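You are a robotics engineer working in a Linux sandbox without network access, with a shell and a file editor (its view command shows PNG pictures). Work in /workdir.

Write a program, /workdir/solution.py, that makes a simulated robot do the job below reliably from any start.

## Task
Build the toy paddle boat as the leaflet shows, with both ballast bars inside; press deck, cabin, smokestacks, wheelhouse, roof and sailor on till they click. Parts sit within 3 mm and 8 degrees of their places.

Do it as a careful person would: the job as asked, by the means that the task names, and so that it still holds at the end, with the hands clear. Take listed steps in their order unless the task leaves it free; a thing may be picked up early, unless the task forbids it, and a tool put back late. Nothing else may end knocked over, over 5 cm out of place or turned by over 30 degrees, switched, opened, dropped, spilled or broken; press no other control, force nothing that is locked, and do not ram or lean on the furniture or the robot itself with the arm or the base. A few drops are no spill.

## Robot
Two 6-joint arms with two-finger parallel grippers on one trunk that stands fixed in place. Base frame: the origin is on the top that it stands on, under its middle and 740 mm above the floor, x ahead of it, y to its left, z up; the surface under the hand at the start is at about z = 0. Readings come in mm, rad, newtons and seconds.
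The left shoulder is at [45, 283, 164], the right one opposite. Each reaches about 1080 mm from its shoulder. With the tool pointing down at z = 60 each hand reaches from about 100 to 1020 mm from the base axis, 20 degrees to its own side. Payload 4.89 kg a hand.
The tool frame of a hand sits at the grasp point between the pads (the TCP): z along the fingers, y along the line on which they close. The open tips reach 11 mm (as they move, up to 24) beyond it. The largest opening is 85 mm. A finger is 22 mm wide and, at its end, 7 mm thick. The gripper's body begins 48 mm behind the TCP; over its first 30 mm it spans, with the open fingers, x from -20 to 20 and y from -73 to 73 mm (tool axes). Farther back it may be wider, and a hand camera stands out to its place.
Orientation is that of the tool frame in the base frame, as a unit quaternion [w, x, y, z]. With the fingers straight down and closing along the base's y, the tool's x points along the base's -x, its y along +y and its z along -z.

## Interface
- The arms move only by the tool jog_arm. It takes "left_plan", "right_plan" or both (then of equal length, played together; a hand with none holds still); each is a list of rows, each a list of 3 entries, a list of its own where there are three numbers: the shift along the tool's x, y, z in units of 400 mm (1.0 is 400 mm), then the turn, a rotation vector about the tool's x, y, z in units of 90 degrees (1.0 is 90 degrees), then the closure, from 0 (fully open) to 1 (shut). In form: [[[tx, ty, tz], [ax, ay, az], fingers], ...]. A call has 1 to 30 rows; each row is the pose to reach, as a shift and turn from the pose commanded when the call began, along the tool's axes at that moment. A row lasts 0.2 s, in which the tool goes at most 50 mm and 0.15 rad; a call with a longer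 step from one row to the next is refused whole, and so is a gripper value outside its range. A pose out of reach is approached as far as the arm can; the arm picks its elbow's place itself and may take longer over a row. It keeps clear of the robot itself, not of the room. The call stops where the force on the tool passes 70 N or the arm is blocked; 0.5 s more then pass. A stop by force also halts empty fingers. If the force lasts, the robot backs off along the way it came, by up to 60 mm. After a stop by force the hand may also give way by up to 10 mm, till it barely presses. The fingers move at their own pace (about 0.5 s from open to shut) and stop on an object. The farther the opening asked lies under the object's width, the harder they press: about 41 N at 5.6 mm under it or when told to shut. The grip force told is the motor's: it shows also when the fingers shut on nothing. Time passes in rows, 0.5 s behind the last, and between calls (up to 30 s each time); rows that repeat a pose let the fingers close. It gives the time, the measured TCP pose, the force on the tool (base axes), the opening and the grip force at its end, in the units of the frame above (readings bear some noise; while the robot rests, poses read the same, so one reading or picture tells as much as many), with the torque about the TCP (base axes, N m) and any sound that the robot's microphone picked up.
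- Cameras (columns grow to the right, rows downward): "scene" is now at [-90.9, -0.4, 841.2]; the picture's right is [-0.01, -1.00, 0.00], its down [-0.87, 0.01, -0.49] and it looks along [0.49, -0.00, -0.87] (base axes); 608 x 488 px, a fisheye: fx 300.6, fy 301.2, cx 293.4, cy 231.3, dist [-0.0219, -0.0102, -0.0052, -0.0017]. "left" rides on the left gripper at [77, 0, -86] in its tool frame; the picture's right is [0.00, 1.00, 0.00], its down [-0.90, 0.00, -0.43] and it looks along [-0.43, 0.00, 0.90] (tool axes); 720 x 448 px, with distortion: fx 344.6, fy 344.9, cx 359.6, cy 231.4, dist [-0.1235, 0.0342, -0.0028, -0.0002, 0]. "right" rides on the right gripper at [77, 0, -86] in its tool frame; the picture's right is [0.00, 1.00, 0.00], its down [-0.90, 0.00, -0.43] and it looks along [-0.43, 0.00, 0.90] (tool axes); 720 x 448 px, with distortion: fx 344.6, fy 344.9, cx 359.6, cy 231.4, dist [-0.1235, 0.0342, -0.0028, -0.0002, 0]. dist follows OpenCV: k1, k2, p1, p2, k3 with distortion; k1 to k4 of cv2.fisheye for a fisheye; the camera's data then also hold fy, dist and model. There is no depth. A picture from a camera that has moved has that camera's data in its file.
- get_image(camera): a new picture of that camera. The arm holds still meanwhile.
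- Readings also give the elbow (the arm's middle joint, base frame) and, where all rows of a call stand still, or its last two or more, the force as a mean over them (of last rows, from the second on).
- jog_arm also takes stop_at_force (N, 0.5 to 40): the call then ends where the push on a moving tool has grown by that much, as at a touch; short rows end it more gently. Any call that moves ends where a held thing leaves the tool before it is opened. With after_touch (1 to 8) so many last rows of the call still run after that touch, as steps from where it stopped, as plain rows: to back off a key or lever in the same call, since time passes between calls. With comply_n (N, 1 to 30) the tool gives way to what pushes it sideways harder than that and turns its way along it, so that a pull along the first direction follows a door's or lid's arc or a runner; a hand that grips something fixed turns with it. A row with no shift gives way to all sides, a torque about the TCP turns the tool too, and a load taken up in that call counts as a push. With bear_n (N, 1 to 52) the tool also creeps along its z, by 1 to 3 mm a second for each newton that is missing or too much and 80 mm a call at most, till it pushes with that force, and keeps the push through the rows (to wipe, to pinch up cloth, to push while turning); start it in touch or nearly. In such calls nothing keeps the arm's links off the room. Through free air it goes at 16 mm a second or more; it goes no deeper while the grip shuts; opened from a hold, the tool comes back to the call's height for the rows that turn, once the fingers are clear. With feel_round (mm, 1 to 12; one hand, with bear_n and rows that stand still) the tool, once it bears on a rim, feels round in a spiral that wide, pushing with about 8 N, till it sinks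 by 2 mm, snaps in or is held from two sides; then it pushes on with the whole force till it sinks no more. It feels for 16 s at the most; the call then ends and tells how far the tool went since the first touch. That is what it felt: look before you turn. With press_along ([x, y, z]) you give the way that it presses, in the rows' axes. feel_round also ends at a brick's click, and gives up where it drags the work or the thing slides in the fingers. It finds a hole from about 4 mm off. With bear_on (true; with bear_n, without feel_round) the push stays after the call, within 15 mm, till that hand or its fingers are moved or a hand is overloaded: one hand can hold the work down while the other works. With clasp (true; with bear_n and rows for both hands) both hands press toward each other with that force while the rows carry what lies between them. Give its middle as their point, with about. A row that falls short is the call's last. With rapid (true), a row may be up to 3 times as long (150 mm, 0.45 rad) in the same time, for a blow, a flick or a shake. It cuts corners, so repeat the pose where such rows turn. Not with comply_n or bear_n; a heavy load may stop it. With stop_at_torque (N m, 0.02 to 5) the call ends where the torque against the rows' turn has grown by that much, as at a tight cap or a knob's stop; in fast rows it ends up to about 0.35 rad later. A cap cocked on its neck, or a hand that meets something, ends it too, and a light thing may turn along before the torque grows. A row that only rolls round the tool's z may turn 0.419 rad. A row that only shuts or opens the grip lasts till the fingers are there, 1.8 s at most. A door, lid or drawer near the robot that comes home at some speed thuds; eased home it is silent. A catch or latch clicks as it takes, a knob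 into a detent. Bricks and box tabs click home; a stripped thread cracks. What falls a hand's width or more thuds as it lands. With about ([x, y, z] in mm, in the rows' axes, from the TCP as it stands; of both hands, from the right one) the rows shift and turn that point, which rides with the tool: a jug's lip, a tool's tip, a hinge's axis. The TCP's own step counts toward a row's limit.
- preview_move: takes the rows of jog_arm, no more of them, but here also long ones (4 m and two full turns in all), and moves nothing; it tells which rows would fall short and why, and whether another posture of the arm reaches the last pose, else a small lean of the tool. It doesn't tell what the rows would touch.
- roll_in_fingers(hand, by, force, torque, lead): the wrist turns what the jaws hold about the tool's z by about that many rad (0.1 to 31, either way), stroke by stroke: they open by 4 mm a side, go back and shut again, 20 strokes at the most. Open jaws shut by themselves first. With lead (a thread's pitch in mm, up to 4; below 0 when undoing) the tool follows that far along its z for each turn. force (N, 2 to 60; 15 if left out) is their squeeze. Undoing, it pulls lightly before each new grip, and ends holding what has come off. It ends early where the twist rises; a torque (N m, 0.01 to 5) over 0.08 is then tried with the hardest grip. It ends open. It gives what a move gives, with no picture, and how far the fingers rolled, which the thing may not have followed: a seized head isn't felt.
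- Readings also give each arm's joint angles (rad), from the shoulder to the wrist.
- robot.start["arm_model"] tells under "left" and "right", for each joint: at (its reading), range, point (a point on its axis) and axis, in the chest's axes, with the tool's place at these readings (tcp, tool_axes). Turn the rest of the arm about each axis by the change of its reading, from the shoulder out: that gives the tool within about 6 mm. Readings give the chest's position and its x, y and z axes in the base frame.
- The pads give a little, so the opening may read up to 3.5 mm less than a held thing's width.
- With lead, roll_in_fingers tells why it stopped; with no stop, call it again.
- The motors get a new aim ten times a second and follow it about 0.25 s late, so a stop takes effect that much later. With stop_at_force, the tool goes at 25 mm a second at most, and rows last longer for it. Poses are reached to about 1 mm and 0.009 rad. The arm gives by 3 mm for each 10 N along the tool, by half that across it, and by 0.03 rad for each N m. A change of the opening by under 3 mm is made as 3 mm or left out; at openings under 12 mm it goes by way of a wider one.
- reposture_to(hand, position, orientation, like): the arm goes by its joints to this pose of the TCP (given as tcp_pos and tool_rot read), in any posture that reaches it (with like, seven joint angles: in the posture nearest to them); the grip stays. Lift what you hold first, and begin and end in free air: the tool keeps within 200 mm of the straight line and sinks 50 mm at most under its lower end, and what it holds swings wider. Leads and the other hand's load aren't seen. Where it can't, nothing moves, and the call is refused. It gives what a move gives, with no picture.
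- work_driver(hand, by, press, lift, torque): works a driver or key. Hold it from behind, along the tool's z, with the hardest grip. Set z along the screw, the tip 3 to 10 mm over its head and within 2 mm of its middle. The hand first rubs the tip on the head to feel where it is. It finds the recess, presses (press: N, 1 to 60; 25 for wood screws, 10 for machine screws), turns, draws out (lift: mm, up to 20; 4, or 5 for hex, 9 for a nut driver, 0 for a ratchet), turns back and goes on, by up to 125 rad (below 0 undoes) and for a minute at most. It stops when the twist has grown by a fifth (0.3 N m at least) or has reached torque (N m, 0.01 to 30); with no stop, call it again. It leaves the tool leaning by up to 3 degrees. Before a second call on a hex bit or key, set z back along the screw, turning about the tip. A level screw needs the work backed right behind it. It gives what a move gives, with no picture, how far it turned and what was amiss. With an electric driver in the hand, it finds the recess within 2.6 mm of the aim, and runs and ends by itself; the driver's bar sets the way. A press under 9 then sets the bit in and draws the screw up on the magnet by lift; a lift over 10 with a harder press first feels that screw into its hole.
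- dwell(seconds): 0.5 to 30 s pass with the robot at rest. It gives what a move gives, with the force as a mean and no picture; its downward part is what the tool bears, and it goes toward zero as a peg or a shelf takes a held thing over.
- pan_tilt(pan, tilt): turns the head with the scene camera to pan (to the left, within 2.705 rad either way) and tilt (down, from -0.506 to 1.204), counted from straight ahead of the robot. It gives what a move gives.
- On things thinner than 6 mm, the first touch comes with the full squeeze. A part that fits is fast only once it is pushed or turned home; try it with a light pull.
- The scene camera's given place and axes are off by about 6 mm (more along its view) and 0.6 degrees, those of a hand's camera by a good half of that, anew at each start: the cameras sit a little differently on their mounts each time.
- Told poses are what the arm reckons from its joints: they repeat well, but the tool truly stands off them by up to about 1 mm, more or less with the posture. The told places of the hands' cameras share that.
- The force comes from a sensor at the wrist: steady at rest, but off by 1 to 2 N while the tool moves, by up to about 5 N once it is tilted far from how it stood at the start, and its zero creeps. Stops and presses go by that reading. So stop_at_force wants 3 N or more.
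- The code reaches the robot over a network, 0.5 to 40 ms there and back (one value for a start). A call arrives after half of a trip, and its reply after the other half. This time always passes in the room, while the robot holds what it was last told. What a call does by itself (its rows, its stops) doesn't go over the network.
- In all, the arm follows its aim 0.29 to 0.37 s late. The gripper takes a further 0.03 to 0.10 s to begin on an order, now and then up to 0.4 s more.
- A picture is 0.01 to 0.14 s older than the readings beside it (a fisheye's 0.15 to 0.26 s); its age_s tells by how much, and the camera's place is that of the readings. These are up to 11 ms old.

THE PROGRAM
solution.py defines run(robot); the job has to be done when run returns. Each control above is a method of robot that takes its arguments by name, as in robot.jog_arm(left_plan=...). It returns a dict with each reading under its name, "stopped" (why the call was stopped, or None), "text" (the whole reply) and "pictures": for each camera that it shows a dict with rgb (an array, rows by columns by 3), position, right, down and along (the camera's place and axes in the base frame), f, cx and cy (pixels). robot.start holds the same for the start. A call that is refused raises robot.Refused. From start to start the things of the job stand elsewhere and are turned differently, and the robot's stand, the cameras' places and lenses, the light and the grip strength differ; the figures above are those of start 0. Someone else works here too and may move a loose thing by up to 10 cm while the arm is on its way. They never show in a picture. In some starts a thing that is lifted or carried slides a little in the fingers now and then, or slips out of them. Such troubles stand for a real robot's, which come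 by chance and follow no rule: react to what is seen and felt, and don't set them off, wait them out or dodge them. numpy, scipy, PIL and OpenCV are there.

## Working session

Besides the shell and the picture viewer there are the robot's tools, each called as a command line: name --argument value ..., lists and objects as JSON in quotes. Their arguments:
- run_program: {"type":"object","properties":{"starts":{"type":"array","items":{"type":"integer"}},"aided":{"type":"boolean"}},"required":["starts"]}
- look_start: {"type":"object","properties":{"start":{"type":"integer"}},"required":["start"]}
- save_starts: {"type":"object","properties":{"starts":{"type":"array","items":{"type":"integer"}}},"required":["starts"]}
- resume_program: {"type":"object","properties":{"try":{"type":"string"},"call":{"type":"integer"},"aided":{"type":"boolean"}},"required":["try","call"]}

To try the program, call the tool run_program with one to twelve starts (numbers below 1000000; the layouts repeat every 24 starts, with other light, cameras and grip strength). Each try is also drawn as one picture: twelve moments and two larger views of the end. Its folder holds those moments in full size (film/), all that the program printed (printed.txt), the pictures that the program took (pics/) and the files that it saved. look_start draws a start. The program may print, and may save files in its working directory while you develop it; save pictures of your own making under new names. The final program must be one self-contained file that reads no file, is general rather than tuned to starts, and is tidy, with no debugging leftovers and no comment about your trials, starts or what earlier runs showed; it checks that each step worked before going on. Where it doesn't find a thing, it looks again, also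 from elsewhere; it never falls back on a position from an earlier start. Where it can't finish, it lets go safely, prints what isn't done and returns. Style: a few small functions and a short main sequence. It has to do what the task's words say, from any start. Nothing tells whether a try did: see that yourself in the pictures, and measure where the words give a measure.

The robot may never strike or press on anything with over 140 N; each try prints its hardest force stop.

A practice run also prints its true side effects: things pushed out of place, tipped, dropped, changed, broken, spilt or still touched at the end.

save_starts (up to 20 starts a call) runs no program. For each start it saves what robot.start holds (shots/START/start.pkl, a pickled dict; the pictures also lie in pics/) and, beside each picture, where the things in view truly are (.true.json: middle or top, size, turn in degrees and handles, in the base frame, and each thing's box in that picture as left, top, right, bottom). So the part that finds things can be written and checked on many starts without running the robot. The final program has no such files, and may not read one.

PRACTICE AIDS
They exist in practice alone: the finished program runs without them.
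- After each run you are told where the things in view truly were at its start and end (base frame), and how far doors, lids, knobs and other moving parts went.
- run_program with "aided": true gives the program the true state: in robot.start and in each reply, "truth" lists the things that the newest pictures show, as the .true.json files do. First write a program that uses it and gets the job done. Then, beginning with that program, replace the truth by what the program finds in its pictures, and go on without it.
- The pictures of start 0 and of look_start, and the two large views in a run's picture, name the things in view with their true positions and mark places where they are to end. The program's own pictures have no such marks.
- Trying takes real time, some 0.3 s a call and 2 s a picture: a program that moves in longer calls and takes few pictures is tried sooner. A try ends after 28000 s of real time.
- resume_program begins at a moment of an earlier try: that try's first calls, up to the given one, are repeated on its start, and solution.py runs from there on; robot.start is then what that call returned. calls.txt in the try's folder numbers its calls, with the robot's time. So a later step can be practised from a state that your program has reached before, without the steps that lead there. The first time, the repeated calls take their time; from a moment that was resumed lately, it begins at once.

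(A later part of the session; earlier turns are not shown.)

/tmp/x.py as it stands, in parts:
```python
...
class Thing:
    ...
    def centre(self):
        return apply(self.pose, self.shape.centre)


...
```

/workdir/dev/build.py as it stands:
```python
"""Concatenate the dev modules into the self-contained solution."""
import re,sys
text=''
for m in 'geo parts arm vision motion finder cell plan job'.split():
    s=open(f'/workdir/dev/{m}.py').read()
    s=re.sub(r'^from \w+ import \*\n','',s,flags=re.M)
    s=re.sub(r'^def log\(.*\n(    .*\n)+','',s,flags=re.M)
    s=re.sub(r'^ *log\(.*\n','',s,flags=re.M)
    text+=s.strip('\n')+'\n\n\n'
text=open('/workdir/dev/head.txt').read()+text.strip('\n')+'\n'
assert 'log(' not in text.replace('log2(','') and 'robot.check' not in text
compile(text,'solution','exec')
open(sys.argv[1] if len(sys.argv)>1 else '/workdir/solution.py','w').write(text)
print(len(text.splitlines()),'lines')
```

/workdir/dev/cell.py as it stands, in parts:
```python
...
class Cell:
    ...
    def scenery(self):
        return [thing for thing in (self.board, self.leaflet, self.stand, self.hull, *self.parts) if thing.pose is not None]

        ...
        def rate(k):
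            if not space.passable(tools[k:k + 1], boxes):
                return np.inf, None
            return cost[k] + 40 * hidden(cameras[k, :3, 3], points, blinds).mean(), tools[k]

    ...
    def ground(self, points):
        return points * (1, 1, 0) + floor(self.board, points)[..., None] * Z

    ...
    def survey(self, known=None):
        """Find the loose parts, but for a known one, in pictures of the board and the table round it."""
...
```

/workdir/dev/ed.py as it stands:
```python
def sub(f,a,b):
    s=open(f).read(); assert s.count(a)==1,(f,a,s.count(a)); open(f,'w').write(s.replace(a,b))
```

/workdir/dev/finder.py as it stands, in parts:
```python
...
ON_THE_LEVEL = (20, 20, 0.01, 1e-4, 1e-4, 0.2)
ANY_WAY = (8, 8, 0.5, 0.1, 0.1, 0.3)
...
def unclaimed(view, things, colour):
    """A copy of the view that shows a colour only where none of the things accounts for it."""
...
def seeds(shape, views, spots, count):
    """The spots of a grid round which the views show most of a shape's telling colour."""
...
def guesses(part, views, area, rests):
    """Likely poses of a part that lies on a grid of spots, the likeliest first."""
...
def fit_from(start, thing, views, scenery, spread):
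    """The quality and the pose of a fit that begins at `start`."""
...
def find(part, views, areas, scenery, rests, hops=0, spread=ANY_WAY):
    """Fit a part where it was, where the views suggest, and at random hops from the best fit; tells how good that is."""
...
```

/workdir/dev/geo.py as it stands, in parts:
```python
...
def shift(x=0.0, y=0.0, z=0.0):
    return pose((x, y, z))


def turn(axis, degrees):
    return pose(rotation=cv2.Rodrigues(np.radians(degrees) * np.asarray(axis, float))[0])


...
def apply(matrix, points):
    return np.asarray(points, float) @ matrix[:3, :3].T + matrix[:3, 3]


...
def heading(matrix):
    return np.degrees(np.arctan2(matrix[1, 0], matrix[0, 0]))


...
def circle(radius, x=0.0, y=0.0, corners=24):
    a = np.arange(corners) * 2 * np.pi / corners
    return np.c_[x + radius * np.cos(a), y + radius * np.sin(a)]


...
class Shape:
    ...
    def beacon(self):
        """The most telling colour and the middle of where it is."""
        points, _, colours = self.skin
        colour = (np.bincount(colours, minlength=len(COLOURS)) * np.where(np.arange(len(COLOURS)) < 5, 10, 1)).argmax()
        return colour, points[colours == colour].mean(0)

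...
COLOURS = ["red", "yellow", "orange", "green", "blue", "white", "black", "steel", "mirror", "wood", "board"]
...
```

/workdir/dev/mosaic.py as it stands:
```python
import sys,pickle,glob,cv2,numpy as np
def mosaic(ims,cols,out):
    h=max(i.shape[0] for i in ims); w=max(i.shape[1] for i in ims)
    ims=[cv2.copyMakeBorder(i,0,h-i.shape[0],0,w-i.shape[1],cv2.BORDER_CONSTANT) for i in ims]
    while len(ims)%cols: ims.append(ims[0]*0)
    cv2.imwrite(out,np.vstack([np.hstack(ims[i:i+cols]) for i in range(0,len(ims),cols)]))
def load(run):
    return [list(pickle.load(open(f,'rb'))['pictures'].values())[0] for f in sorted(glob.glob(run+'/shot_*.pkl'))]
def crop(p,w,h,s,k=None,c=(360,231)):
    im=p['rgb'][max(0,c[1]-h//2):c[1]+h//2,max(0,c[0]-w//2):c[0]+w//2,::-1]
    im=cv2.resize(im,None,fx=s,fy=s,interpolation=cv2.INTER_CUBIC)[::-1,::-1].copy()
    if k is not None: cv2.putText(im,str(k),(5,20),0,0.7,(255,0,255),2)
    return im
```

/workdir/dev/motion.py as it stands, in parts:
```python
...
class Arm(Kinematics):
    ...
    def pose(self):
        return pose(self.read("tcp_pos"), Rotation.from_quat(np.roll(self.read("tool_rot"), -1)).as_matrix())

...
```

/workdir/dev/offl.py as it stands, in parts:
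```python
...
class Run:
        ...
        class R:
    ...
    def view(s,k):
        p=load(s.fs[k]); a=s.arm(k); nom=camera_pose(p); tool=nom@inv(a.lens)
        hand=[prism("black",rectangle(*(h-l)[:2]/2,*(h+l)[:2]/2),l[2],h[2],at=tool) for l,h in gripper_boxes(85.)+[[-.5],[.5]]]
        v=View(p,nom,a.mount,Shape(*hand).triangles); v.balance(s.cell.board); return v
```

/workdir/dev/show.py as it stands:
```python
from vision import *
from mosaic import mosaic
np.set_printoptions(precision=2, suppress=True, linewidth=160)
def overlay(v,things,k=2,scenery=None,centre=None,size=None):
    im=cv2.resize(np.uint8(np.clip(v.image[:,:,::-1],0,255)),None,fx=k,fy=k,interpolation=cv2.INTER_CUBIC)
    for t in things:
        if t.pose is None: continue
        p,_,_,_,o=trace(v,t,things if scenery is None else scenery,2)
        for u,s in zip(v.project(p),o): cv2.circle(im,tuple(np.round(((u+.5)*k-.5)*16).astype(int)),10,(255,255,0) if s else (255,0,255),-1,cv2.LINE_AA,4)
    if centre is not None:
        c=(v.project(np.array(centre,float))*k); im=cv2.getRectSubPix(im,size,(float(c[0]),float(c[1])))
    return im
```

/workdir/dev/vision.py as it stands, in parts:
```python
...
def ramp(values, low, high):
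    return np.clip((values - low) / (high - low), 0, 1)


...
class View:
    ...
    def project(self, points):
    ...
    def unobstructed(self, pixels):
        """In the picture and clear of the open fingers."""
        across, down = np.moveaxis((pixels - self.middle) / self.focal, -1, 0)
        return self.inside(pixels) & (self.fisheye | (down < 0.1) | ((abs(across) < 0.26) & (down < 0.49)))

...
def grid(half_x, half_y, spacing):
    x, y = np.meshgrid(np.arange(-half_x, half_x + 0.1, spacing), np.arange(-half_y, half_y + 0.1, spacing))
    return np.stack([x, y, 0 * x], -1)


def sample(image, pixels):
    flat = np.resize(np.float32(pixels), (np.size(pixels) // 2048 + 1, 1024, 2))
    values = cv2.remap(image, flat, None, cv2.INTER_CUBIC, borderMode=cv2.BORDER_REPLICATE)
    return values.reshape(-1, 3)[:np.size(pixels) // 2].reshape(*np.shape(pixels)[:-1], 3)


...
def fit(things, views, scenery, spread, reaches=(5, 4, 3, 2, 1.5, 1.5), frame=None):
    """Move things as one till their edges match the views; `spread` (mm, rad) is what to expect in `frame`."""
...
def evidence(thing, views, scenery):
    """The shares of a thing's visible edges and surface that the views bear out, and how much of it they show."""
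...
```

View /workdir/v/a.png

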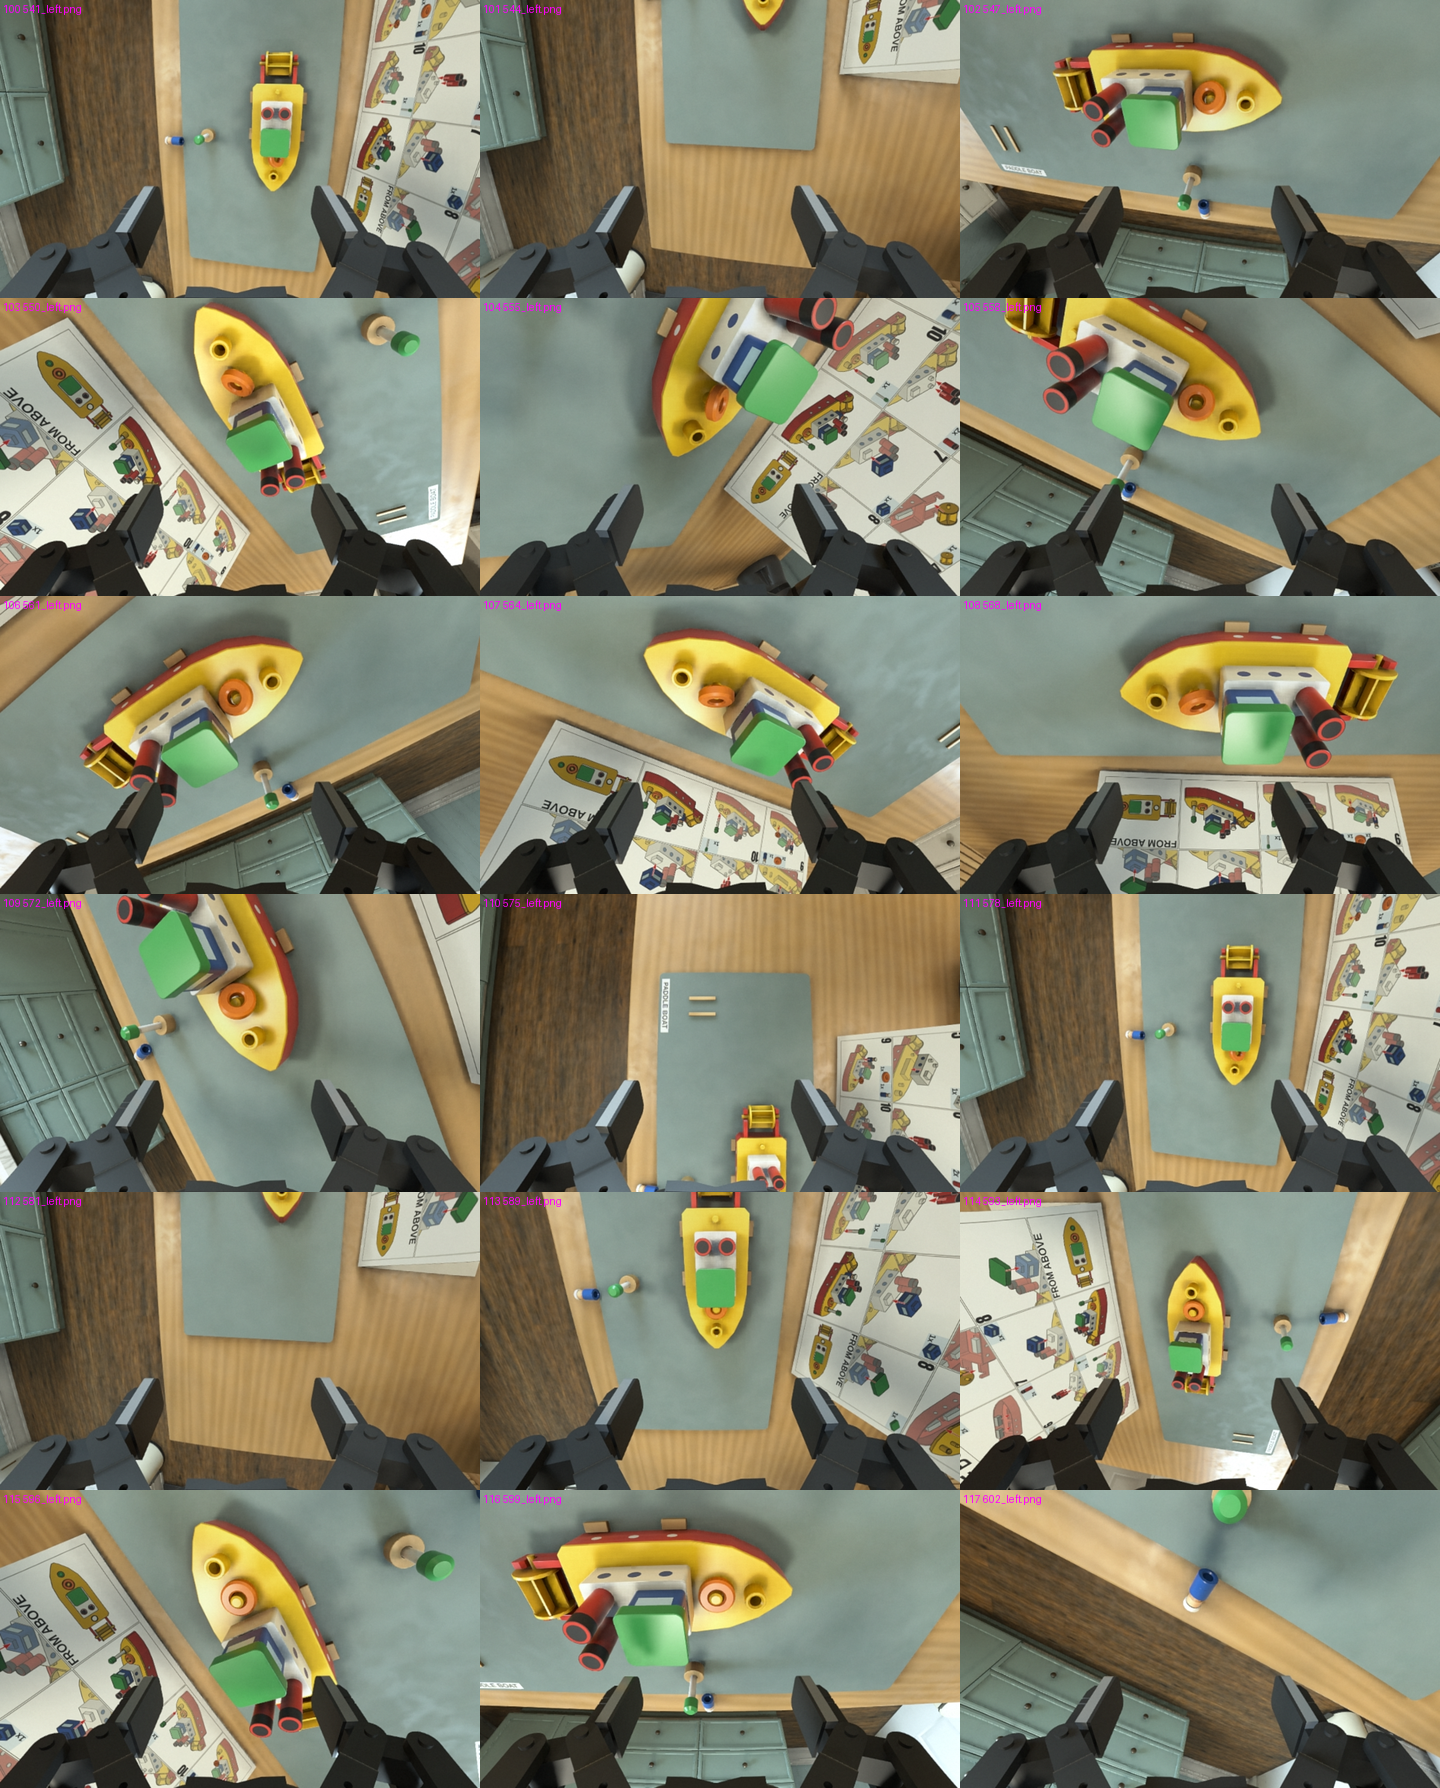

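View /workdir/v/b.png

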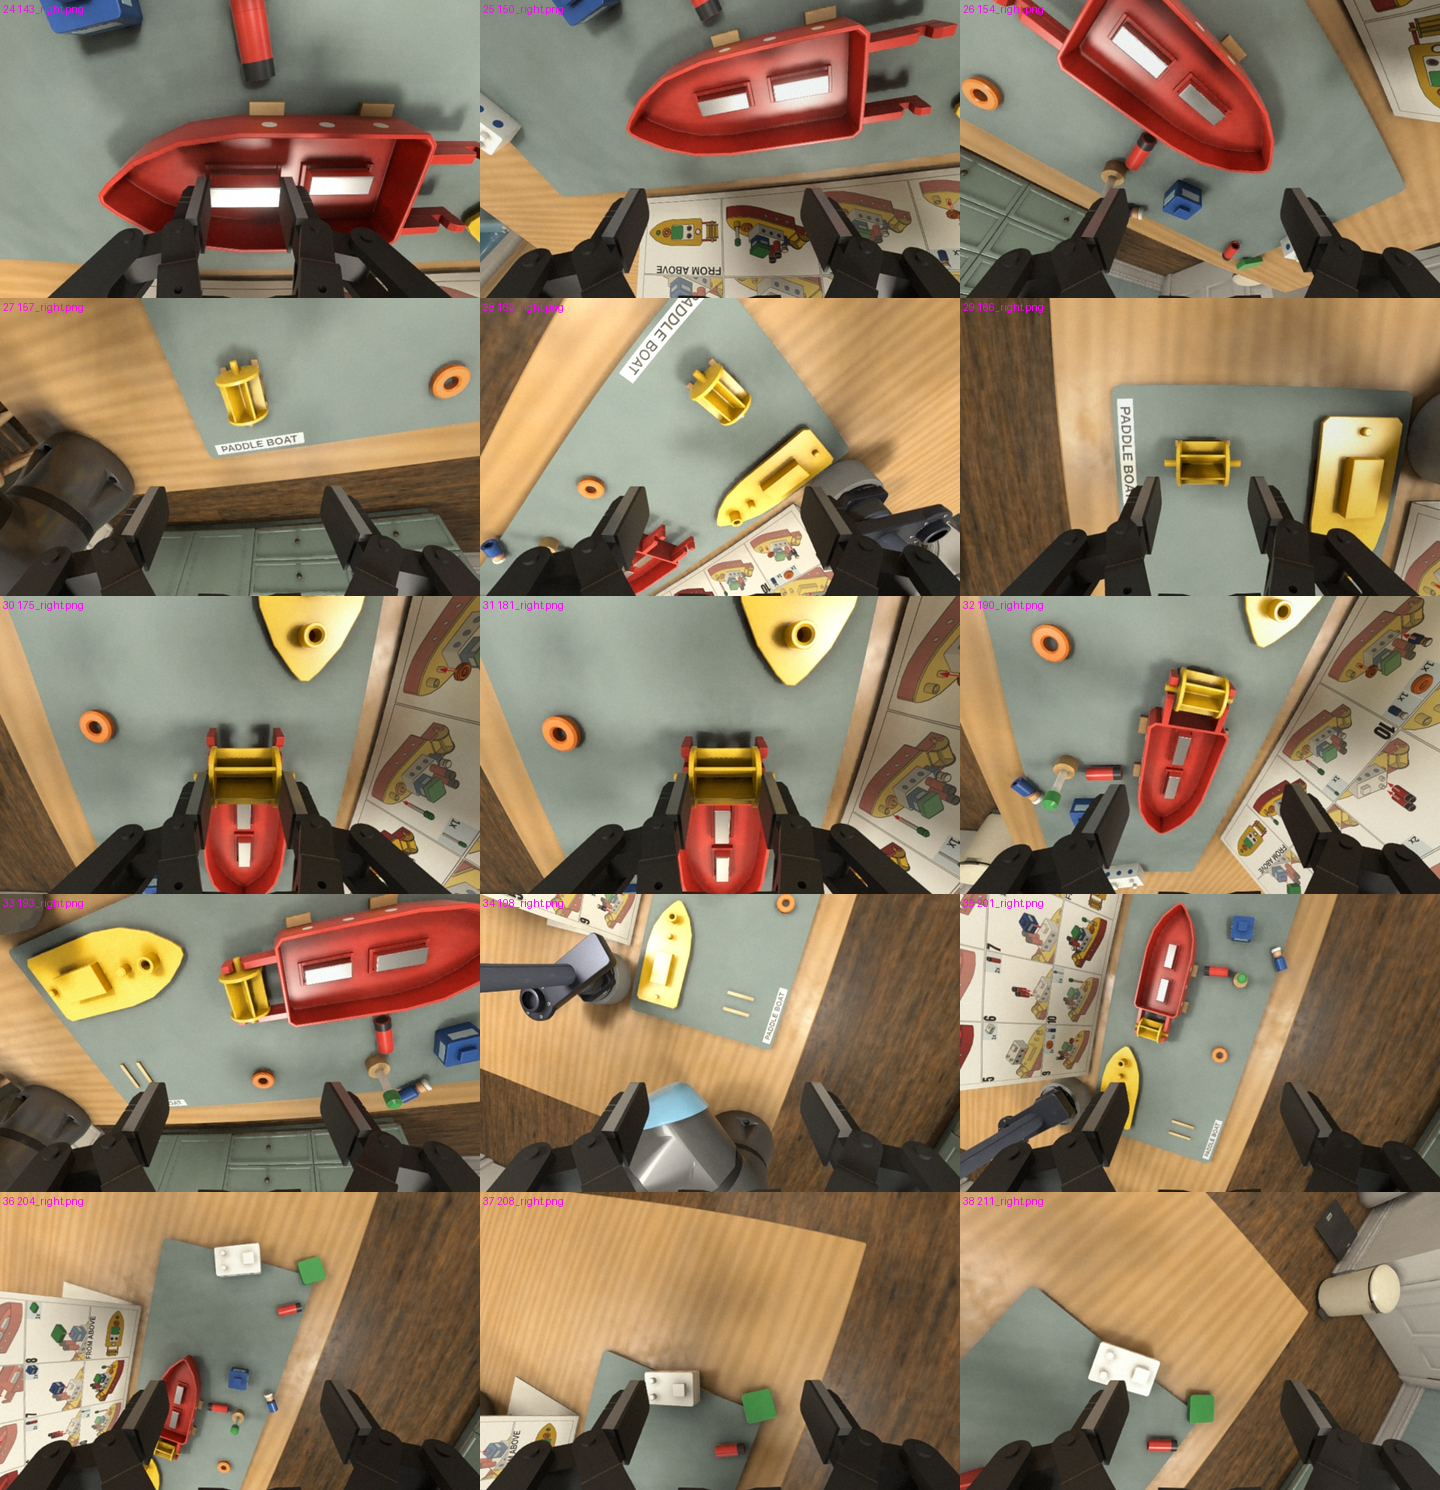

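```bash
cd /workdir/dev; cat > t_deck.py <<'E'
from offl import *
r=Run('40:153'); c=r.cell; k=r.k; b=c.board.pose; print(k)
for ks in ((k,k+1,k+2),(34,35,36)):
  views=[r.view(j) for j in ks]
  fit([c.board], views, c.scenery(), ON_THE_LEVEL, (10, 7, 5, 3, 2, 1.5))
  p=c.parts[3]
  for sz in ((480,300),(620,320)):
    area=c.ground(apply(c.board.pose, grid(*sz, 3))); p.pose=None
    q=find(p,views,[area],c.scenery(),p.rests[:1]); print(sz,round(q,2),p.pose is not None and (p.centre().round(),round(heading(p.pose))))
    p.pose=None
    vs=[unclaimed(v,c.scenery(),p.shape.beacon[0]) for v in views]
    print('  seeds',[s[:2].round().astype(int).tolist() for s in seeds(p.shape,vs,area+10*Z,16)])
    print('  guesses',[(apply(g,p.shape.centre)[:2].round().astype(int).tolist(),round(heading(g))) for g in guesses(p,vs,area,p.rests[:1])[:6]])
  st=pose((132,-31,9))@turn(Z,45)@shift(*-p.shape.middle[:2])
  print('true',fit_from(st,p,views,c.scenery()[:4],ANY_WAY)[0],evidence(p,views,c.scenery()),p.centre().round(),p.shape.beacon, p.shape.radius); p.pose=None
im=np.hstack([np.vstack([np.uint8(np.array(Image.open(r.fs[j]).convert('RGB'))),np.uint8(255*np.repeat(r.view(j).rates[p.shape.beacon[0]][...,None],3,2))]) for j in (k,34)])
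Image.fromarray(im).save('/workdir/v/a.png')
E
python t_deck.py 2>&1 | tail -20; grep -n "class View" -A75 vision.py
```

```text
10
(480, 300) 0.09 (array([ 25., -90.,  13.]), 44)
  seeds [[415, 435], [742, 347], [662, 139], [-11, -126], [159, -266], [199, -170], [571, 39], [171, 2], [440, -84], [364, -152], [77, 218], [-103, -22]]
  guesses [([181, -243], 71), ([144, -11], 30), ([27, -91], 45), ([148, -30], -131), ([189, -189], 4), ([648, 151], -139)]
(620, 320) 0.14 (array([772., 271.,  12.]), -128)
  seeds [[770, 300], [415, 437], [551, 403], [662, 141], [-11, -125], [159, -264], [199, -169], [571, 41], [169, 1], [438, -85], [360, -155], [57, 226], [-103, -21], [-57, 111]]
  guesses [([195, -221], 75), ([146, -11], 22), ([157, -37], -143), ([774, 273], -135), ([29, -84], 41), ([189, -188], 0)]
true 0.5092560688865437 (np.float64(0.6242372039695027), np.float64(0.3598801566765654), np.float64(0.4796044499381953)) [131. -32.  22.] (np.int64(1), array([-8.95, -0.02,  6.15])) 97.23508883114161
(480, 300) 0.16 (array([108., -55.,  21.]), 38)
  seeds [[75, -55], [251, 36], [296, -229], [580, 51]]
  guesses [([109, -55], 41), ([222, 14], -173), ([227, 6], 11), ([77, -53], -38), ([594, 92], 45), ([279, -227], 41)]
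(620, 320) 0.15 (array([105., -57.,  21.]), 43)
  seeds [[75, -58], [251, 38], [296, -232], [111, 280], [578, 51]]
  guesses [([106, -56], 45), ([222, 16], -173), ([227, 14], 19), ([82, -54], -22), ([281, -255], -135), ([87, 270], 11)]
true 0.4444477075314116 (np.float64(0.7694406213460149), np.float64(0.5792748133341471), np.float64(0.48518518518518516)) [129. -32.  21.] (np.int64(1), array([-8.95, -0.02,  6.15])) 97.23508883114161
19:class View:
20-    """A picture; `nominal` is the camera's pose as the robot reckons it and `mount` its true offset from that."""
21-
22-    def __init__(self, picture, nominal, mount=np.eye(4), hand=np.empty((0, 3, 3))):
23-        self.nominal, self.pose, self.hand = nominal, nominal @ mount, hand
24-        self.focal, self.middle = np.array([picture["f"], picture["fy"]]), np.array([picture["cx"], picture["cy"]])
25-        self.lens, self.fisheye = picture["dist"], picture["model"] == "fisheye"
26-        self.image = cv2.GaussianBlur(np.float32(picture["rgb"]), (0, 0), 0.6)
27-        self.tint(BOARD_COLOUR)
28-
29-    def project(self, points):
30-        local = apply(inv(self.pose), points)
31-        flat = local[..., :2] / np.maximum(local[..., 2:], 1)
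32-        square = (flat ** 2).sum(-1, keepdims=True) + 1e-12
33-        if self.fisheye:
34-            theta = np.arctan(np.sqrt(square))
35-            flat = flat / np.sqrt(square) * theta * np.polyval([*self.lens[::-1], 1], theta ** 2)
36-        else:
37-            k1, k2, p1, p2, k3 = self.lens
38-            radial = np.polyval([k3, k2, k1, 1], np.minimum(square, 2.5))
39-            flat = flat * (radial + 2 * (flat @ [p2, p1])[..., None]) + square * [p2, p1]
40-        return flat * self.focal + self.middle
41-
42-    def inside(self, pixels):
43-        return ((pixels > 4) & (pixels < np.array(self.image.shape[1::-1]) - 5)).all(-1)
44-
45-    def unobstructed(self, pixels):
46-        """In the picture and clear of the open fingers."""
47-        across, down = np.moveaxis((pixels - self.middle) / self.focal, -1, 0)
48-        return self.inside(pixels) & (self.fisheye | (down < 0.1) | ((abs(across) < 0.26) & (down < 0.49)))
49-
50-    def balance(self, board):
51-        """Take the board's colour for the measure of light and colour cast."""
52-        pixels = self.project(apply(board.pose, grid(*BOARD_SIZE, 10)))
53-        seen = sample(self.image, pixels[self.unobstructed(pixels)])
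54-        seen = seen[np.ptp(seen, axis=1) < 0.3 * seen.max(1)]
55-        if len(seen) > 10:
56-            self.tint(np.median(seen, 0))
57-
58-    def tint(self, board_colour):
59-        """Rate how much each pixel looks like each of COLOURS."""
60-        gain = BOARD_COLOUR / board_colour
61-        balanced = np.where(self.image.min(2, keepdims=True) > 245, gain.mean(), gain) * self.image
62-        hue, saturation, value = cv2.split(cv2.cvtColor(np.float32(balanced), cv2.COLOR_RGB2HSV))
63-        rates = {name: ramp(abs((hue - centre + 180) % 360 - 180), width + 6, width)
64-                 * ramp(saturation, 0.15, 0.35) * ramp(value, 15, 35) for name, (centre, width) in HUES.items()}
65-        rates["orange"] *= ramp(saturation, 0.36, 0.6) / 2 + ramp(value, 70, 130) / 2
66-        rates["board"] = ramp(balanced @ [-0.5, 1, -0.5] / (balanced.sum(2) + 1), 0.006, 0.018)
67-        grey = ramp(saturation, 0.33, 0.18)
68-        rates["white"] = grey * np.maximum(ramp(value, 145, 185), (1 - rates["board"]) * ramp(value, 80, 120))
69-        rates["black"] = ramp(value, 90, 60)
70-        rates["steel"] = grey * np.maximum(1 - rates["board"], 0.3 + 0.7 * ramp(value, 145, 170))
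71-        rates["mirror"] = 0.6 + 0.4 * rates["steel"]
72-        self.rates = np.stack([rates[name] for name in COLOURS]).astype(np.float16)
73-
74-    def rate(self, colours, pixels):
75-        whole = np.clip(np.rint(pixels), 0, np.array(self.image.shape[1::-1]) - 1).astype(int)
76-        return self.rates[colours, whole[..., 1], whole[..., 0]].astype(np.float32)
77-
78-
79-def grid(half_x, half_y, spacing):
80-    x, y = np.meshgrid(np.arange(-half_x, half_x + 0.1, spacing), np.arange(-half_y, half_y + 0.1, spacing))
81-    return np.stack([x, y, 0 * x], -1)
82-
83-
84-def sample(image, pixels):
85-    flat = np.resize(np.float32(pixels), (np.size(pixels) // 2048 + 1, 1024, 2))
86-    values = cv2.remap(image, flat, None, cv2.INTER_CUBIC, borderMode=cv2.BORDER_REPLICATE)
87-    return values.reshape(-1, 3)[:np.size(pixels) // 2].reshape(*np.shape(pixels)[:-1], 3)
88-
89-
90-def contrast(difference):
91-    """The size of a colour difference, in which a mere change of brightness counts half."""
92-    return norm(difference - 0.5 * difference.mean(-1, keepdims=True))
93-
94-
```

View /workdir/v/a.png

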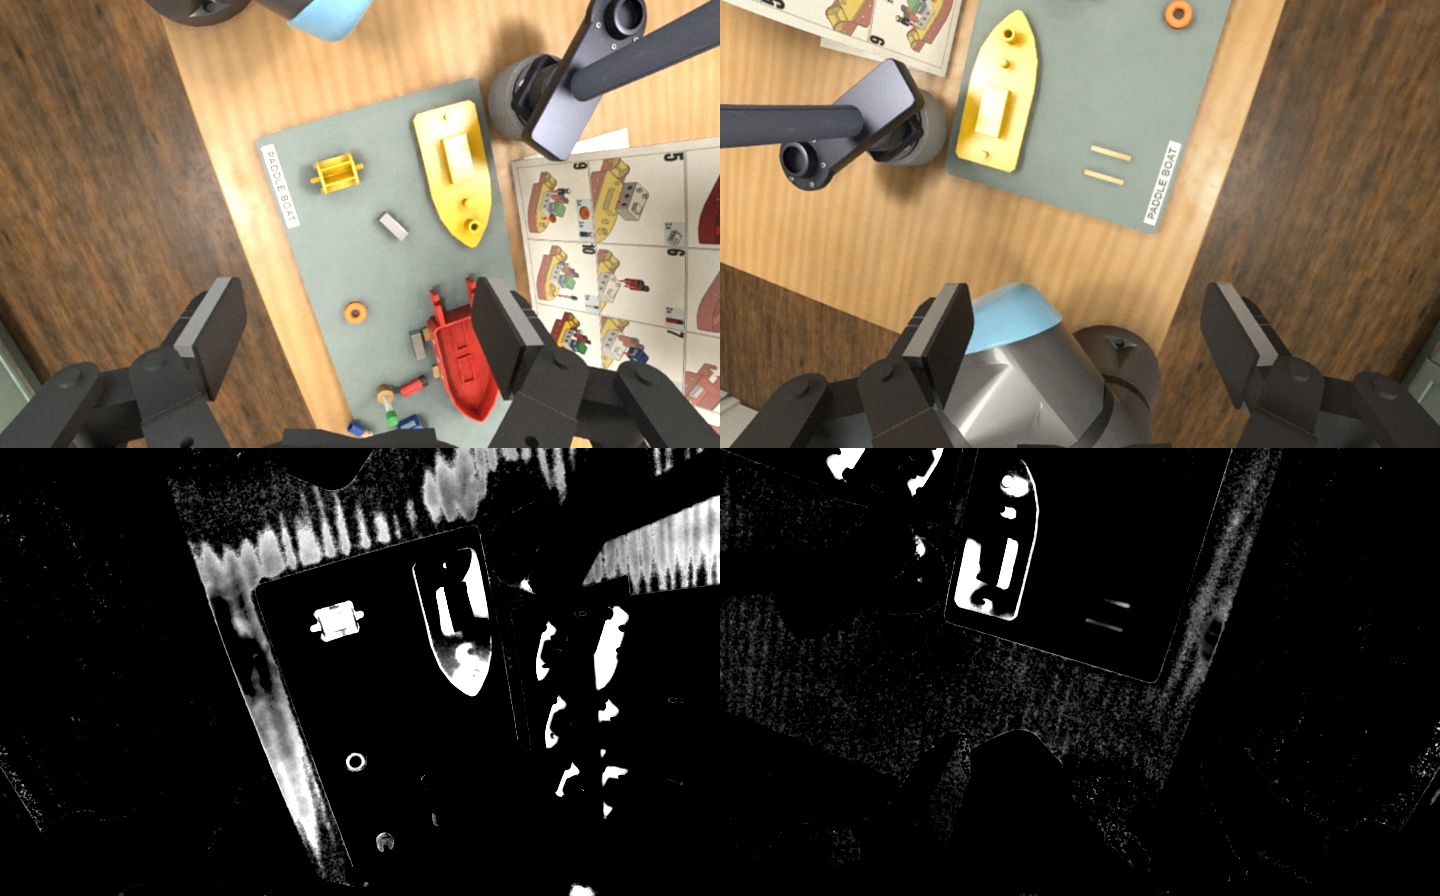

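```bash
cd /workdir/dev; sed -n 1,18p vision.py; python - <<'E'
from offl import *
r=Run('40:153')
for k,pts in ((10,[(440,115),(430,160),(460,160),(470,205),(450,135),(330,320),(310,330),(250,40),(660,120)]),(34,[(275,110),(290,70),(300,100),(260,140),(450,280)])):
    v=r.view(k)
    for x,y in pts:
        p=v.image[y,x]; print(k,(x,y),p.round(),cv2.cvtColor(np.float32(p[None,None]),cv2.COLOR_RGB2HSV)[0,0].round(2),float(v.rates[1,y,x]))
E
grep -n "def evidence" -B22 -A22 vision.py
```

```text
from parts import *
from arm import *

# ---------------------------------------------------------------- pictures

BOARD_COLOUR = np.array([112.0, 126.0, 123.0])
HUES = {"red": (0, 13), "yellow": (53, 11), "orange": (26, 10), "green": (128, 28), "blue": (222, 20), "wood": (28, 14)}


def ramp(values, low, high):
    return np.clip((values - low) / (high - low), 0, 1)


def camera_pose(picture):
    left, _, right = np.linalg.svd(np.array([picture["right"], picture["down"], picture["along"]]).T)
    return pose(picture["position"], left @ right)


10 (440, 115) [255. 254. 220.] [ 58.63   0.14 254.7 ] 0.0
10 (430, 160) [255. 255. 201.] [ 60.16   0.21 254.85] 0.0
10 (460, 160) [253. 254. 249.] [ 69.23   0.02 253.87] 0.0
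10 (470, 205) [255. 254. 121.] [ 59.88   0.52 254.75] 0.373291015625
10 (450, 135) [254. 254. 218.] [ 59.82   0.14 254.04] 0.0
10 (330, 320) [190. 201. 188.] [111.14   0.06 201.07] 0.0
10 (310, 330) [254. 202. 133.] [ 34.35   0.48 254.23] 0.395751953125
10 (250, 40) [203. 159. 106.] [ 32.89   0.47 202.6 ] 0.09716796875
10 (660, 120) [255. 218. 154.] [ 37.84   0.4  255.  ] 0.85693359375
34 (275, 110) [253. 254. 239.] [ 61.23   0.06 253.56] 0.0
34 (290, 70) [253. 239. 144.] [ 52.32   0.43 253.16] 1.0
34 (300, 100) [255. 255. 182.] [ 59.84   0.29 254.95] 0.0
34 (260, 140) [255. 250. 173.] [ 56.42   0.32 254.56] 0.08721923828125
34 (450, 280) [230. 186. 128.] [ 34.12   0.44 229.63] 0.1561279296875
158-    for reach in reaches:
159-        normal, pull, moved = np.diag(stiffness), -stiffness * correction, frame @ twist(correction)
160-        for view in views:
161-            points, misses, gradients, strength, outline = map(np.concatenate, zip(*(
162-                trace(view, thing, scenery, reach) for thing in things)))
163-            weights = strength * np.where(outline, 1, 0.5) / (1 + (misses / (0.3 * reach)) ** 2)
164-            weights *= min(1, 60 / (weights.sum() + 1)) / 0.35 ** 2
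165-            rows = np.c_[gradients @ frame[:3, :3], np.cross(points - moved[:3, 3], gradients) @ frame[:3, :3]]
166-            normal += rows.T @ (rows * weights[:, None])
167-            pull += rows.T @ (weights * misses)
168-        correction += np.linalg.solve(normal, pull)
169-        for thing, offset in zip(things, relative):
170-            thing.pose = frame @ twist(correction) @ offset
171-
172-
173-def edges_found(thing, view, scenery):
174-    """How many of a thing's edge points a view bears out, and how many it should show."""
175-    _, misses, _, strength, outline = trace(view, thing, scenery, 2)
176-    weights = np.where(outline, 1, 0.5)
177-    return weights @ (strength * ramp(abs(misses), 1.6, 0.6)), weights.sum()
178-
179-
180:def evidence(thing, views, scenery):
181-    """The shares of a thing's visible edges and surface that the views bear out, and how much of it they show."""
182-    edges, paint, shown = [np.zeros(2)], [np.zeros(2)], 0
183-    points, normals, colours = thing.shape.skin
184-    points, normals, upper = apply(thing.pose, points), normals @ thing.pose[:3, :3].T, normals @ skyward(thing.pose) > 1
185-    for view in views:
186-        edges.append(edges_found(thing, view, scenery))
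187-        front = ((unit(view.pose[:3, 3] - points) * normals).sum(1) > 0.25) & (upper | (not thing.shape.shiny))
188-        seen = np.flatnonzero(front)[in_sight(view, thing, points[front], scenery)]
189-        paint.append([view.rate(colours[seen], view.project(points[seen])).sum(), len(seen)])
190-        shown = max(shown, len(seen) / max(1, front.sum()))
191-    return *(good / max(count, 10) for good, count in (np.sum(edges, 0), np.sum(paint, 0))), shown
192-
193-
194-def likeness(shape, poses, views, blur, creases=False):
195-    """A quick rating of many poses by the contrast across the outline and perhaps the creases, `blur` mm to each side."""
196-    points, sides = shape.edge_points, shape.sides[shape.edge_of]
197-    total, count = np.zeros(len(poses)), np.zeros(len(poses))
198-    for view in views:
199-        eyes = np.einsum("pji,pj->pi", poses[:, :3, :3], view.pose[:3, 3] - poses[:, :3, 3])
200-        facing = np.tensordot(eyes, sides, (1, 2)) > (sides * points[:, None]).sum(2)
201-        if shape.shiny:
202-            facing &= np.tensordot(skyward(poses), sides, (1, 2)) > 1
```

```bash
cd /workdir/dev; cat > t_sv.py <<'E'
from offl import *
import cell as C
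r=Run(sys.argv[1]); c=r.cell; R={}
f0=C.find
def f(part,*a,**k):
    q=f0(part,*a,**k); R[id(part)]=q; return q
C.find=f; c.survey()
print(sys.argv[1],' '.join(f'{R[id(p)]:.2f}' for p in c.parts),'|',' '.join('%d,%d'%tuple(p.centre()[:2]) if p.pose is not None else '-' for p in c.parts[2:4]))
E
ls -d ../runs/03[378]_* ../runs/040_* | sed -E 's/.*runs\/0([0-9]+)_start/\1:/' | grep -v ":146" > /tmp/rs.txt; wc -l /tmp/rs.txt; nproc
cat /tmp/rs.txt | xargs -P 8 -n 1 sh -c 'python t_sv.py $0 2>&1 | tail -1' | sort > /tmp/sv_old.txt; awk '{m=1;for(i=2;i<=13;i++)if($i<m)m=$i; if(m<0.45)print}' /tmp/sv_old.txt
```

```text
47 /tmp/rs.txt
2
Still running in the background as job /tmp/bash_jobs.1000/9cdc5512a76e (pid 16089).
```

```bash
cd /workdir/dev; cat /tmp/bash_jobs.1000/9cdc5512a76e/stdout; python - <<'E'
from ed import sub
sub('vision.py','''        rates["board"] = ramp(''','''        overexposed = (self.image[..., :2] > 245).all(2) * ramp(self.image[..., 2], 235, 205)
        rates["yellow"] = np.maximum(rates["yellow"], overexposed)
        rates["board"] = ramp(''')
E
awk '{if($4<0.62||$5<0.62)print $1}' /tmp/sv_old.txt > /tmp/rs2.txt; echo 33:108 >> /tmp/rs2.txt; sort -u /tmp/rs2.txt -o /tmp/rs2.txt; wc -l /tmp/rs2.txt
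```

```text
47 /tmp/rs.txt
2
33:108 0.99 0.94 0.12 0.76 0.42 0.91 0.71 0.67 0.98 0.23 0.74 0.85 | - 60,-100
33:112 0.89 0.54 0.44 0.68 0.52 0.79 0.73 0.78 0.89 0.45 0.76 0.84 | 198,-240 131,-101
33:97 0.92 0.80 0.66 0.76 0.57 0.78 0.39 0.69 0.84 0.71 0.68 0.75 | 660,-379 563,-413
38:139 0.94 0.93 0.58 0.67 0.45 0.96 0.90 0.81 0.92 0.14 0.81 0.81 | 660,-379 514,-329
40:144 0.65 0.60 0.60 0.64 0.52 0.82 0.63 0.58 0.81 0.74 0.74 0.40 | 660,-377 515,-328
40:153 0.98 0.70 0.73 0.14 0.45 0.97 0.65 0.76 0.91 0.11 0.49 0.36 | 198,-169 -
motion.Setback: the hull or the leaflet is not in sight
13 /tmp/rs2.txt
```

```bash
cd /workdir/dev; for r in $(cat /tmp/rs.txt); do grep -q "^$r " /tmp/sv_old.txt || echo missing $r; done; cat > t_ring.py <<'E'
from offl import *
tiles=[]
for name,xy in (('38:139',(632,-104)),('40:153',(345,-64)),('33:108',(324,-61))):
    r=Run(name); row=[]
    for k in range(r.k,r.k+3):
        v=r.view(k); px=v.project(np.array([*xy,18.]))
        if not v.unobstructed(px): continue
        ring=v.project(np.c_[circle(10.3,*xy,corners=12),np.full(12,18.)]); p=np.median(sample(v.image,ring),0)
        print(name,k,p.round(),cv2.cvtColor(np.float32(p[None,None]),cv2.COLOR_RGB2HSV)[0,0].round(2),v.rate(COLOURS.index('orange'),ring).mean().round(2))
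E
python t_ring.py
```

```text
missing 38:135
38:139 11 [255. 215. 150.] [ 36.93   0.41 255.02] 0.07
40:153 10 [255. 197. 104.] [ 36.88   0.59 255.02] 0.08
40:153 11 [255. 247. 169.] [ 54.46   0.34 255.02] 0.0
33:108 10 [255. 166.  81.] [ 29.28   0.68 254.86] 0.75
33:108 11 [255. 212. 150.] [ 35.43   0.41 255.03] 0.0
```

```bash
cd /workdir/dev; ls ../runs/038_start135/pics | grep "scene.png"; for d in ../runs/03[378]_* ../runs/040_*; do n=$(ls $d/pics | grep -c "scene.png"); [ $n -gt 2 ] && echo $d $n; done; python - <<'E'
from ed import sub
sub('vision.py','balanced = np.where(self.image.min(2, keepdims=True) > 245, gain.mean(), gain) * self.image','balanced = np.where(self.image[..., :1] > 245, gain.mean(), gain) * self.image')
E
(cat /tmp/rs2.txt; echo 38:139; echo 33:97; echo 40:144) | grep ":" | grep -v motion | sort -u > /tmp/rs3.txt; cat /tmp/rs3.txt | xargs -P 2 -n 1 sh -c 'python t_sv.py $0 2>&1 | tail -1' | sort > /tmp/sv_new.txt; while read l; do grep "^${l%% *} " /tmp/sv_old.txt; echo "$l"; echo; done < /tmp/sv_new.txt
```

```text
000_scene.png
009_scene.png
013_scene.png
../runs/038_start135 3
33:108 0.99 0.94 0.12 0.76 0.42 0.91 0.71 0.67 0.98 0.23 0.74 0.85 | - 60,-100
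33:108 0.99 0.94 0.07 0.76 0.42 0.91 0.71 0.67 0.98 0.75 0.78 0.85 | - 60,-100

33:112 0.89 0.54 0.44 0.68 0.52 0.79 0.73 0.78 0.89 0.45 0.76 0.84 | 198,-240 131,-101
33:112 0.89 0.54 0.44 0.68 0.52 0.79 0.73 0.78 0.89 0.47 0.76 0.84 | 198,-240 131,-101

33:97 0.92 0.80 0.66 0.76 0.57 0.78 0.39 0.69 0.84 0.71 0.68 0.75 | 660,-379 563,-413
33:97 0.92 0.80 0.68 0.76 0.57 0.78 0.39 0.69 0.84 0.70 0.68 0.75 | 660,-379 563,-413

37:120 0.81 0.74 0.64 0.52 0.51 0.76 0.65 0.64 0.91 0.61 0.79 0.75 | 660,-380 514,-328
37:120 0.81 0.74 0.64 0.52 0.51 0.76 0.65 0.64 0.91 0.61 0.79 0.75 | 660,-380 514,-328

37:123 0.98 0.98 0.61 0.75 0.69 0.95 0.87 0.72 0.81 0.76 0.80 0.81 | 661,-378 515,-329
37:123 0.98 0.98 0.61 0.75 0.69 0.95 0.87 0.72 0.81 0.78 0.80 0.81 | 661,-378 515,-329

37:126 0.99 0.86 0.61 0.69 0.54 0.92 0.87 0.80 0.71 0.71 0.82 0.71 | 659,-378 522,-374
37:126 0.99 0.86 0.61 0.69 0.54 0.92 0.87 0.80 0.71 0.71 0.81 0.71 | 659,-378 522,-374

37:127 0.95 0.81 0.56 0.72 0.61 0.96 0.91 0.68 0.96 0.79 0.90 0.88 | 197,-241 130,-102
37:127 0.95 0.81 0.58 0.72 0.61 0.96 0.92 0.68 0.96 0.78 0.90 0.86 | 197,-241 130,-102

38:127 0.95 0.83 0.59 0.77 0.62 0.93 0.89 0.68 0.94 0.77 0.88 0.85 | 197,-241 130,-101
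38:127 0.95 0.83 0.59 0.77 0.62 0.93 0.89 0.68 0.94 0.77 0.88 0.85 | 197,-241 130,-101

38:134 0.98 0.95 0.61 0.67 0.59 0.94 0.85 0.64 0.92 0.74 0.79 0.71 | 660,-380 515,-329
38:134 0.98 0.95 0.61 0.67 0.59 0.94 0.85 0.64 0.92 0.75 0.79 0.71 | 660,-380 515,-329

38:136 0.87 0.86 0.60 0.71 0.70 0.90 0.78 0.77 0.92 0.74 0.90 0.65 | 196,-241 129,-102
38:136 0.87 0.86 0.60 0.71 0.70 0.90 0.78 0.77 0.92 0.74 0.90 0.65 | 196,-241 129,-102

38:139 0.94 0.93 0.58 0.67 0.45 0.96 0.90 0.81 0.92 0.14 0.81 0.81 | 660,-379 514,-329
38:139 0.94 0.93 0.58 0.67 0.48 0.96 0.90 0.81 0.92 0.57 0.85 0.81 | 660,-379 514,-329

38:141 0.89 0.76 0.55 0.71 0.74 0.90 0.83 0.73 0.78 0.79 0.89 0.75 | 198,-241 130,-102
38:141 0.89 0.76 0.55 0.71 0.74 0.90 0.83 0.73 0.78 0.79 0.89 0.75 | 198,-241 130,-102

40:144 0.65 0.60 0.60 0.64 0.52 0.82 0.63 0.58 0.81 0.74 0.74 0.40 | 660,-377 515,-328
40:144 0.65 0.60 0.60 0.64 0.52 0.82 0.63 0.58 0.81 0.74 0.74 0.40 | 660,-377 515,-328

40:153 0.98 0.70 0.73 0.14 0.45 0.97 0.65 0.76 0.91 0.11 0.49 0.36 | 198,-169 -
40:153 0.98 0.70 0.72 0.78 0.45 0.97 0.65 0.76 0.91 0.45 0.49 0.36 | 198,-169 130,-31
```

```bash
cd /workdir && python dev/build.py && cp solution.py v/solution_041.py && wc -l solution.py && diff v/solution_040.py solution.py
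```

```text
1783 lines
1783 solution.py
507c507
<         balanced = np.where(self.image.min(2, keepdims=True) > 245, gain.mean(), gain) * self.image
---
>         balanced = np.where(self.image[..., :1] > 245, gain.mean(), gain) * self.image
511a512,513
>         overexposed = (self.image[..., :2] > 245).all(2) * ramp(self.image[..., 2], 235, 205)
>         rates["yellow"] = np.maximum(rates["yellow"], overexposed)
686a689
>         self.steerable = abs(self.joints(self.pose())[0] - self.angles()).max() < 0.5
766c769,772
<         """Raise the forearm, then lean back, which takes the arm away from whatever stands on the table."""
---
>         """Take the arm away from whatever stands on the table: raise the forearm, then lean back.
> 
>         An arm that stands in another posture than that of `Kinematics` is only raised, and stays idle.
>         """
768,771c774,783
<         for lean, forearm in ((lean, max(0.9, lean + 0.5)), (-0.55, 0.75)):
<             goal = np.array([swivel, lean, forearm - lean, forearm, np.pi / 2, roll])
<             self.reach(self.tool(np.linspace(self.angles(), goal, int(abs(goal - self.angles()).max() / 0.05) + 2)[1:]))
<         self.berth = self.pose()
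---
>         if self.steerable:
>             for lean, forearm in ((lean, max(0.9, lean + 0.5)), (-0.55, 0.75)):
>                 goal = np.array([swivel, lean, forearm - lean, forearm, np.pi / 2, roll])
>                 self.reach(self.tool(np.linspace(self.angles(), goal, int(abs(goal - self.angles()).max() / 0.05) + 2)[1:]))
>         else:
>             self.play(self.line(shift(z=250) @ self.pose(), 20))
>         self.berth = self.angles()
> 
>     def park(self):
>         self.travel(self.tool(self.berth)[0])
843c855
<         resting = other.spheres(other.joints(other.berth))[0]
---
>         resting = other.spheres(other.berth)[0]
883c895
<             return np.where(gaps > 0, cost, np.inf)
---
>             return np.where((gaps > 0) & self.arm.steerable, cost, np.inf)
1094c1106
<             self.active.travel(self.active.berth)
---
>             self.active.park()
1748c1760
<         cell.active.travel(cell.active.berth)
---
>         cell.active.park()
```

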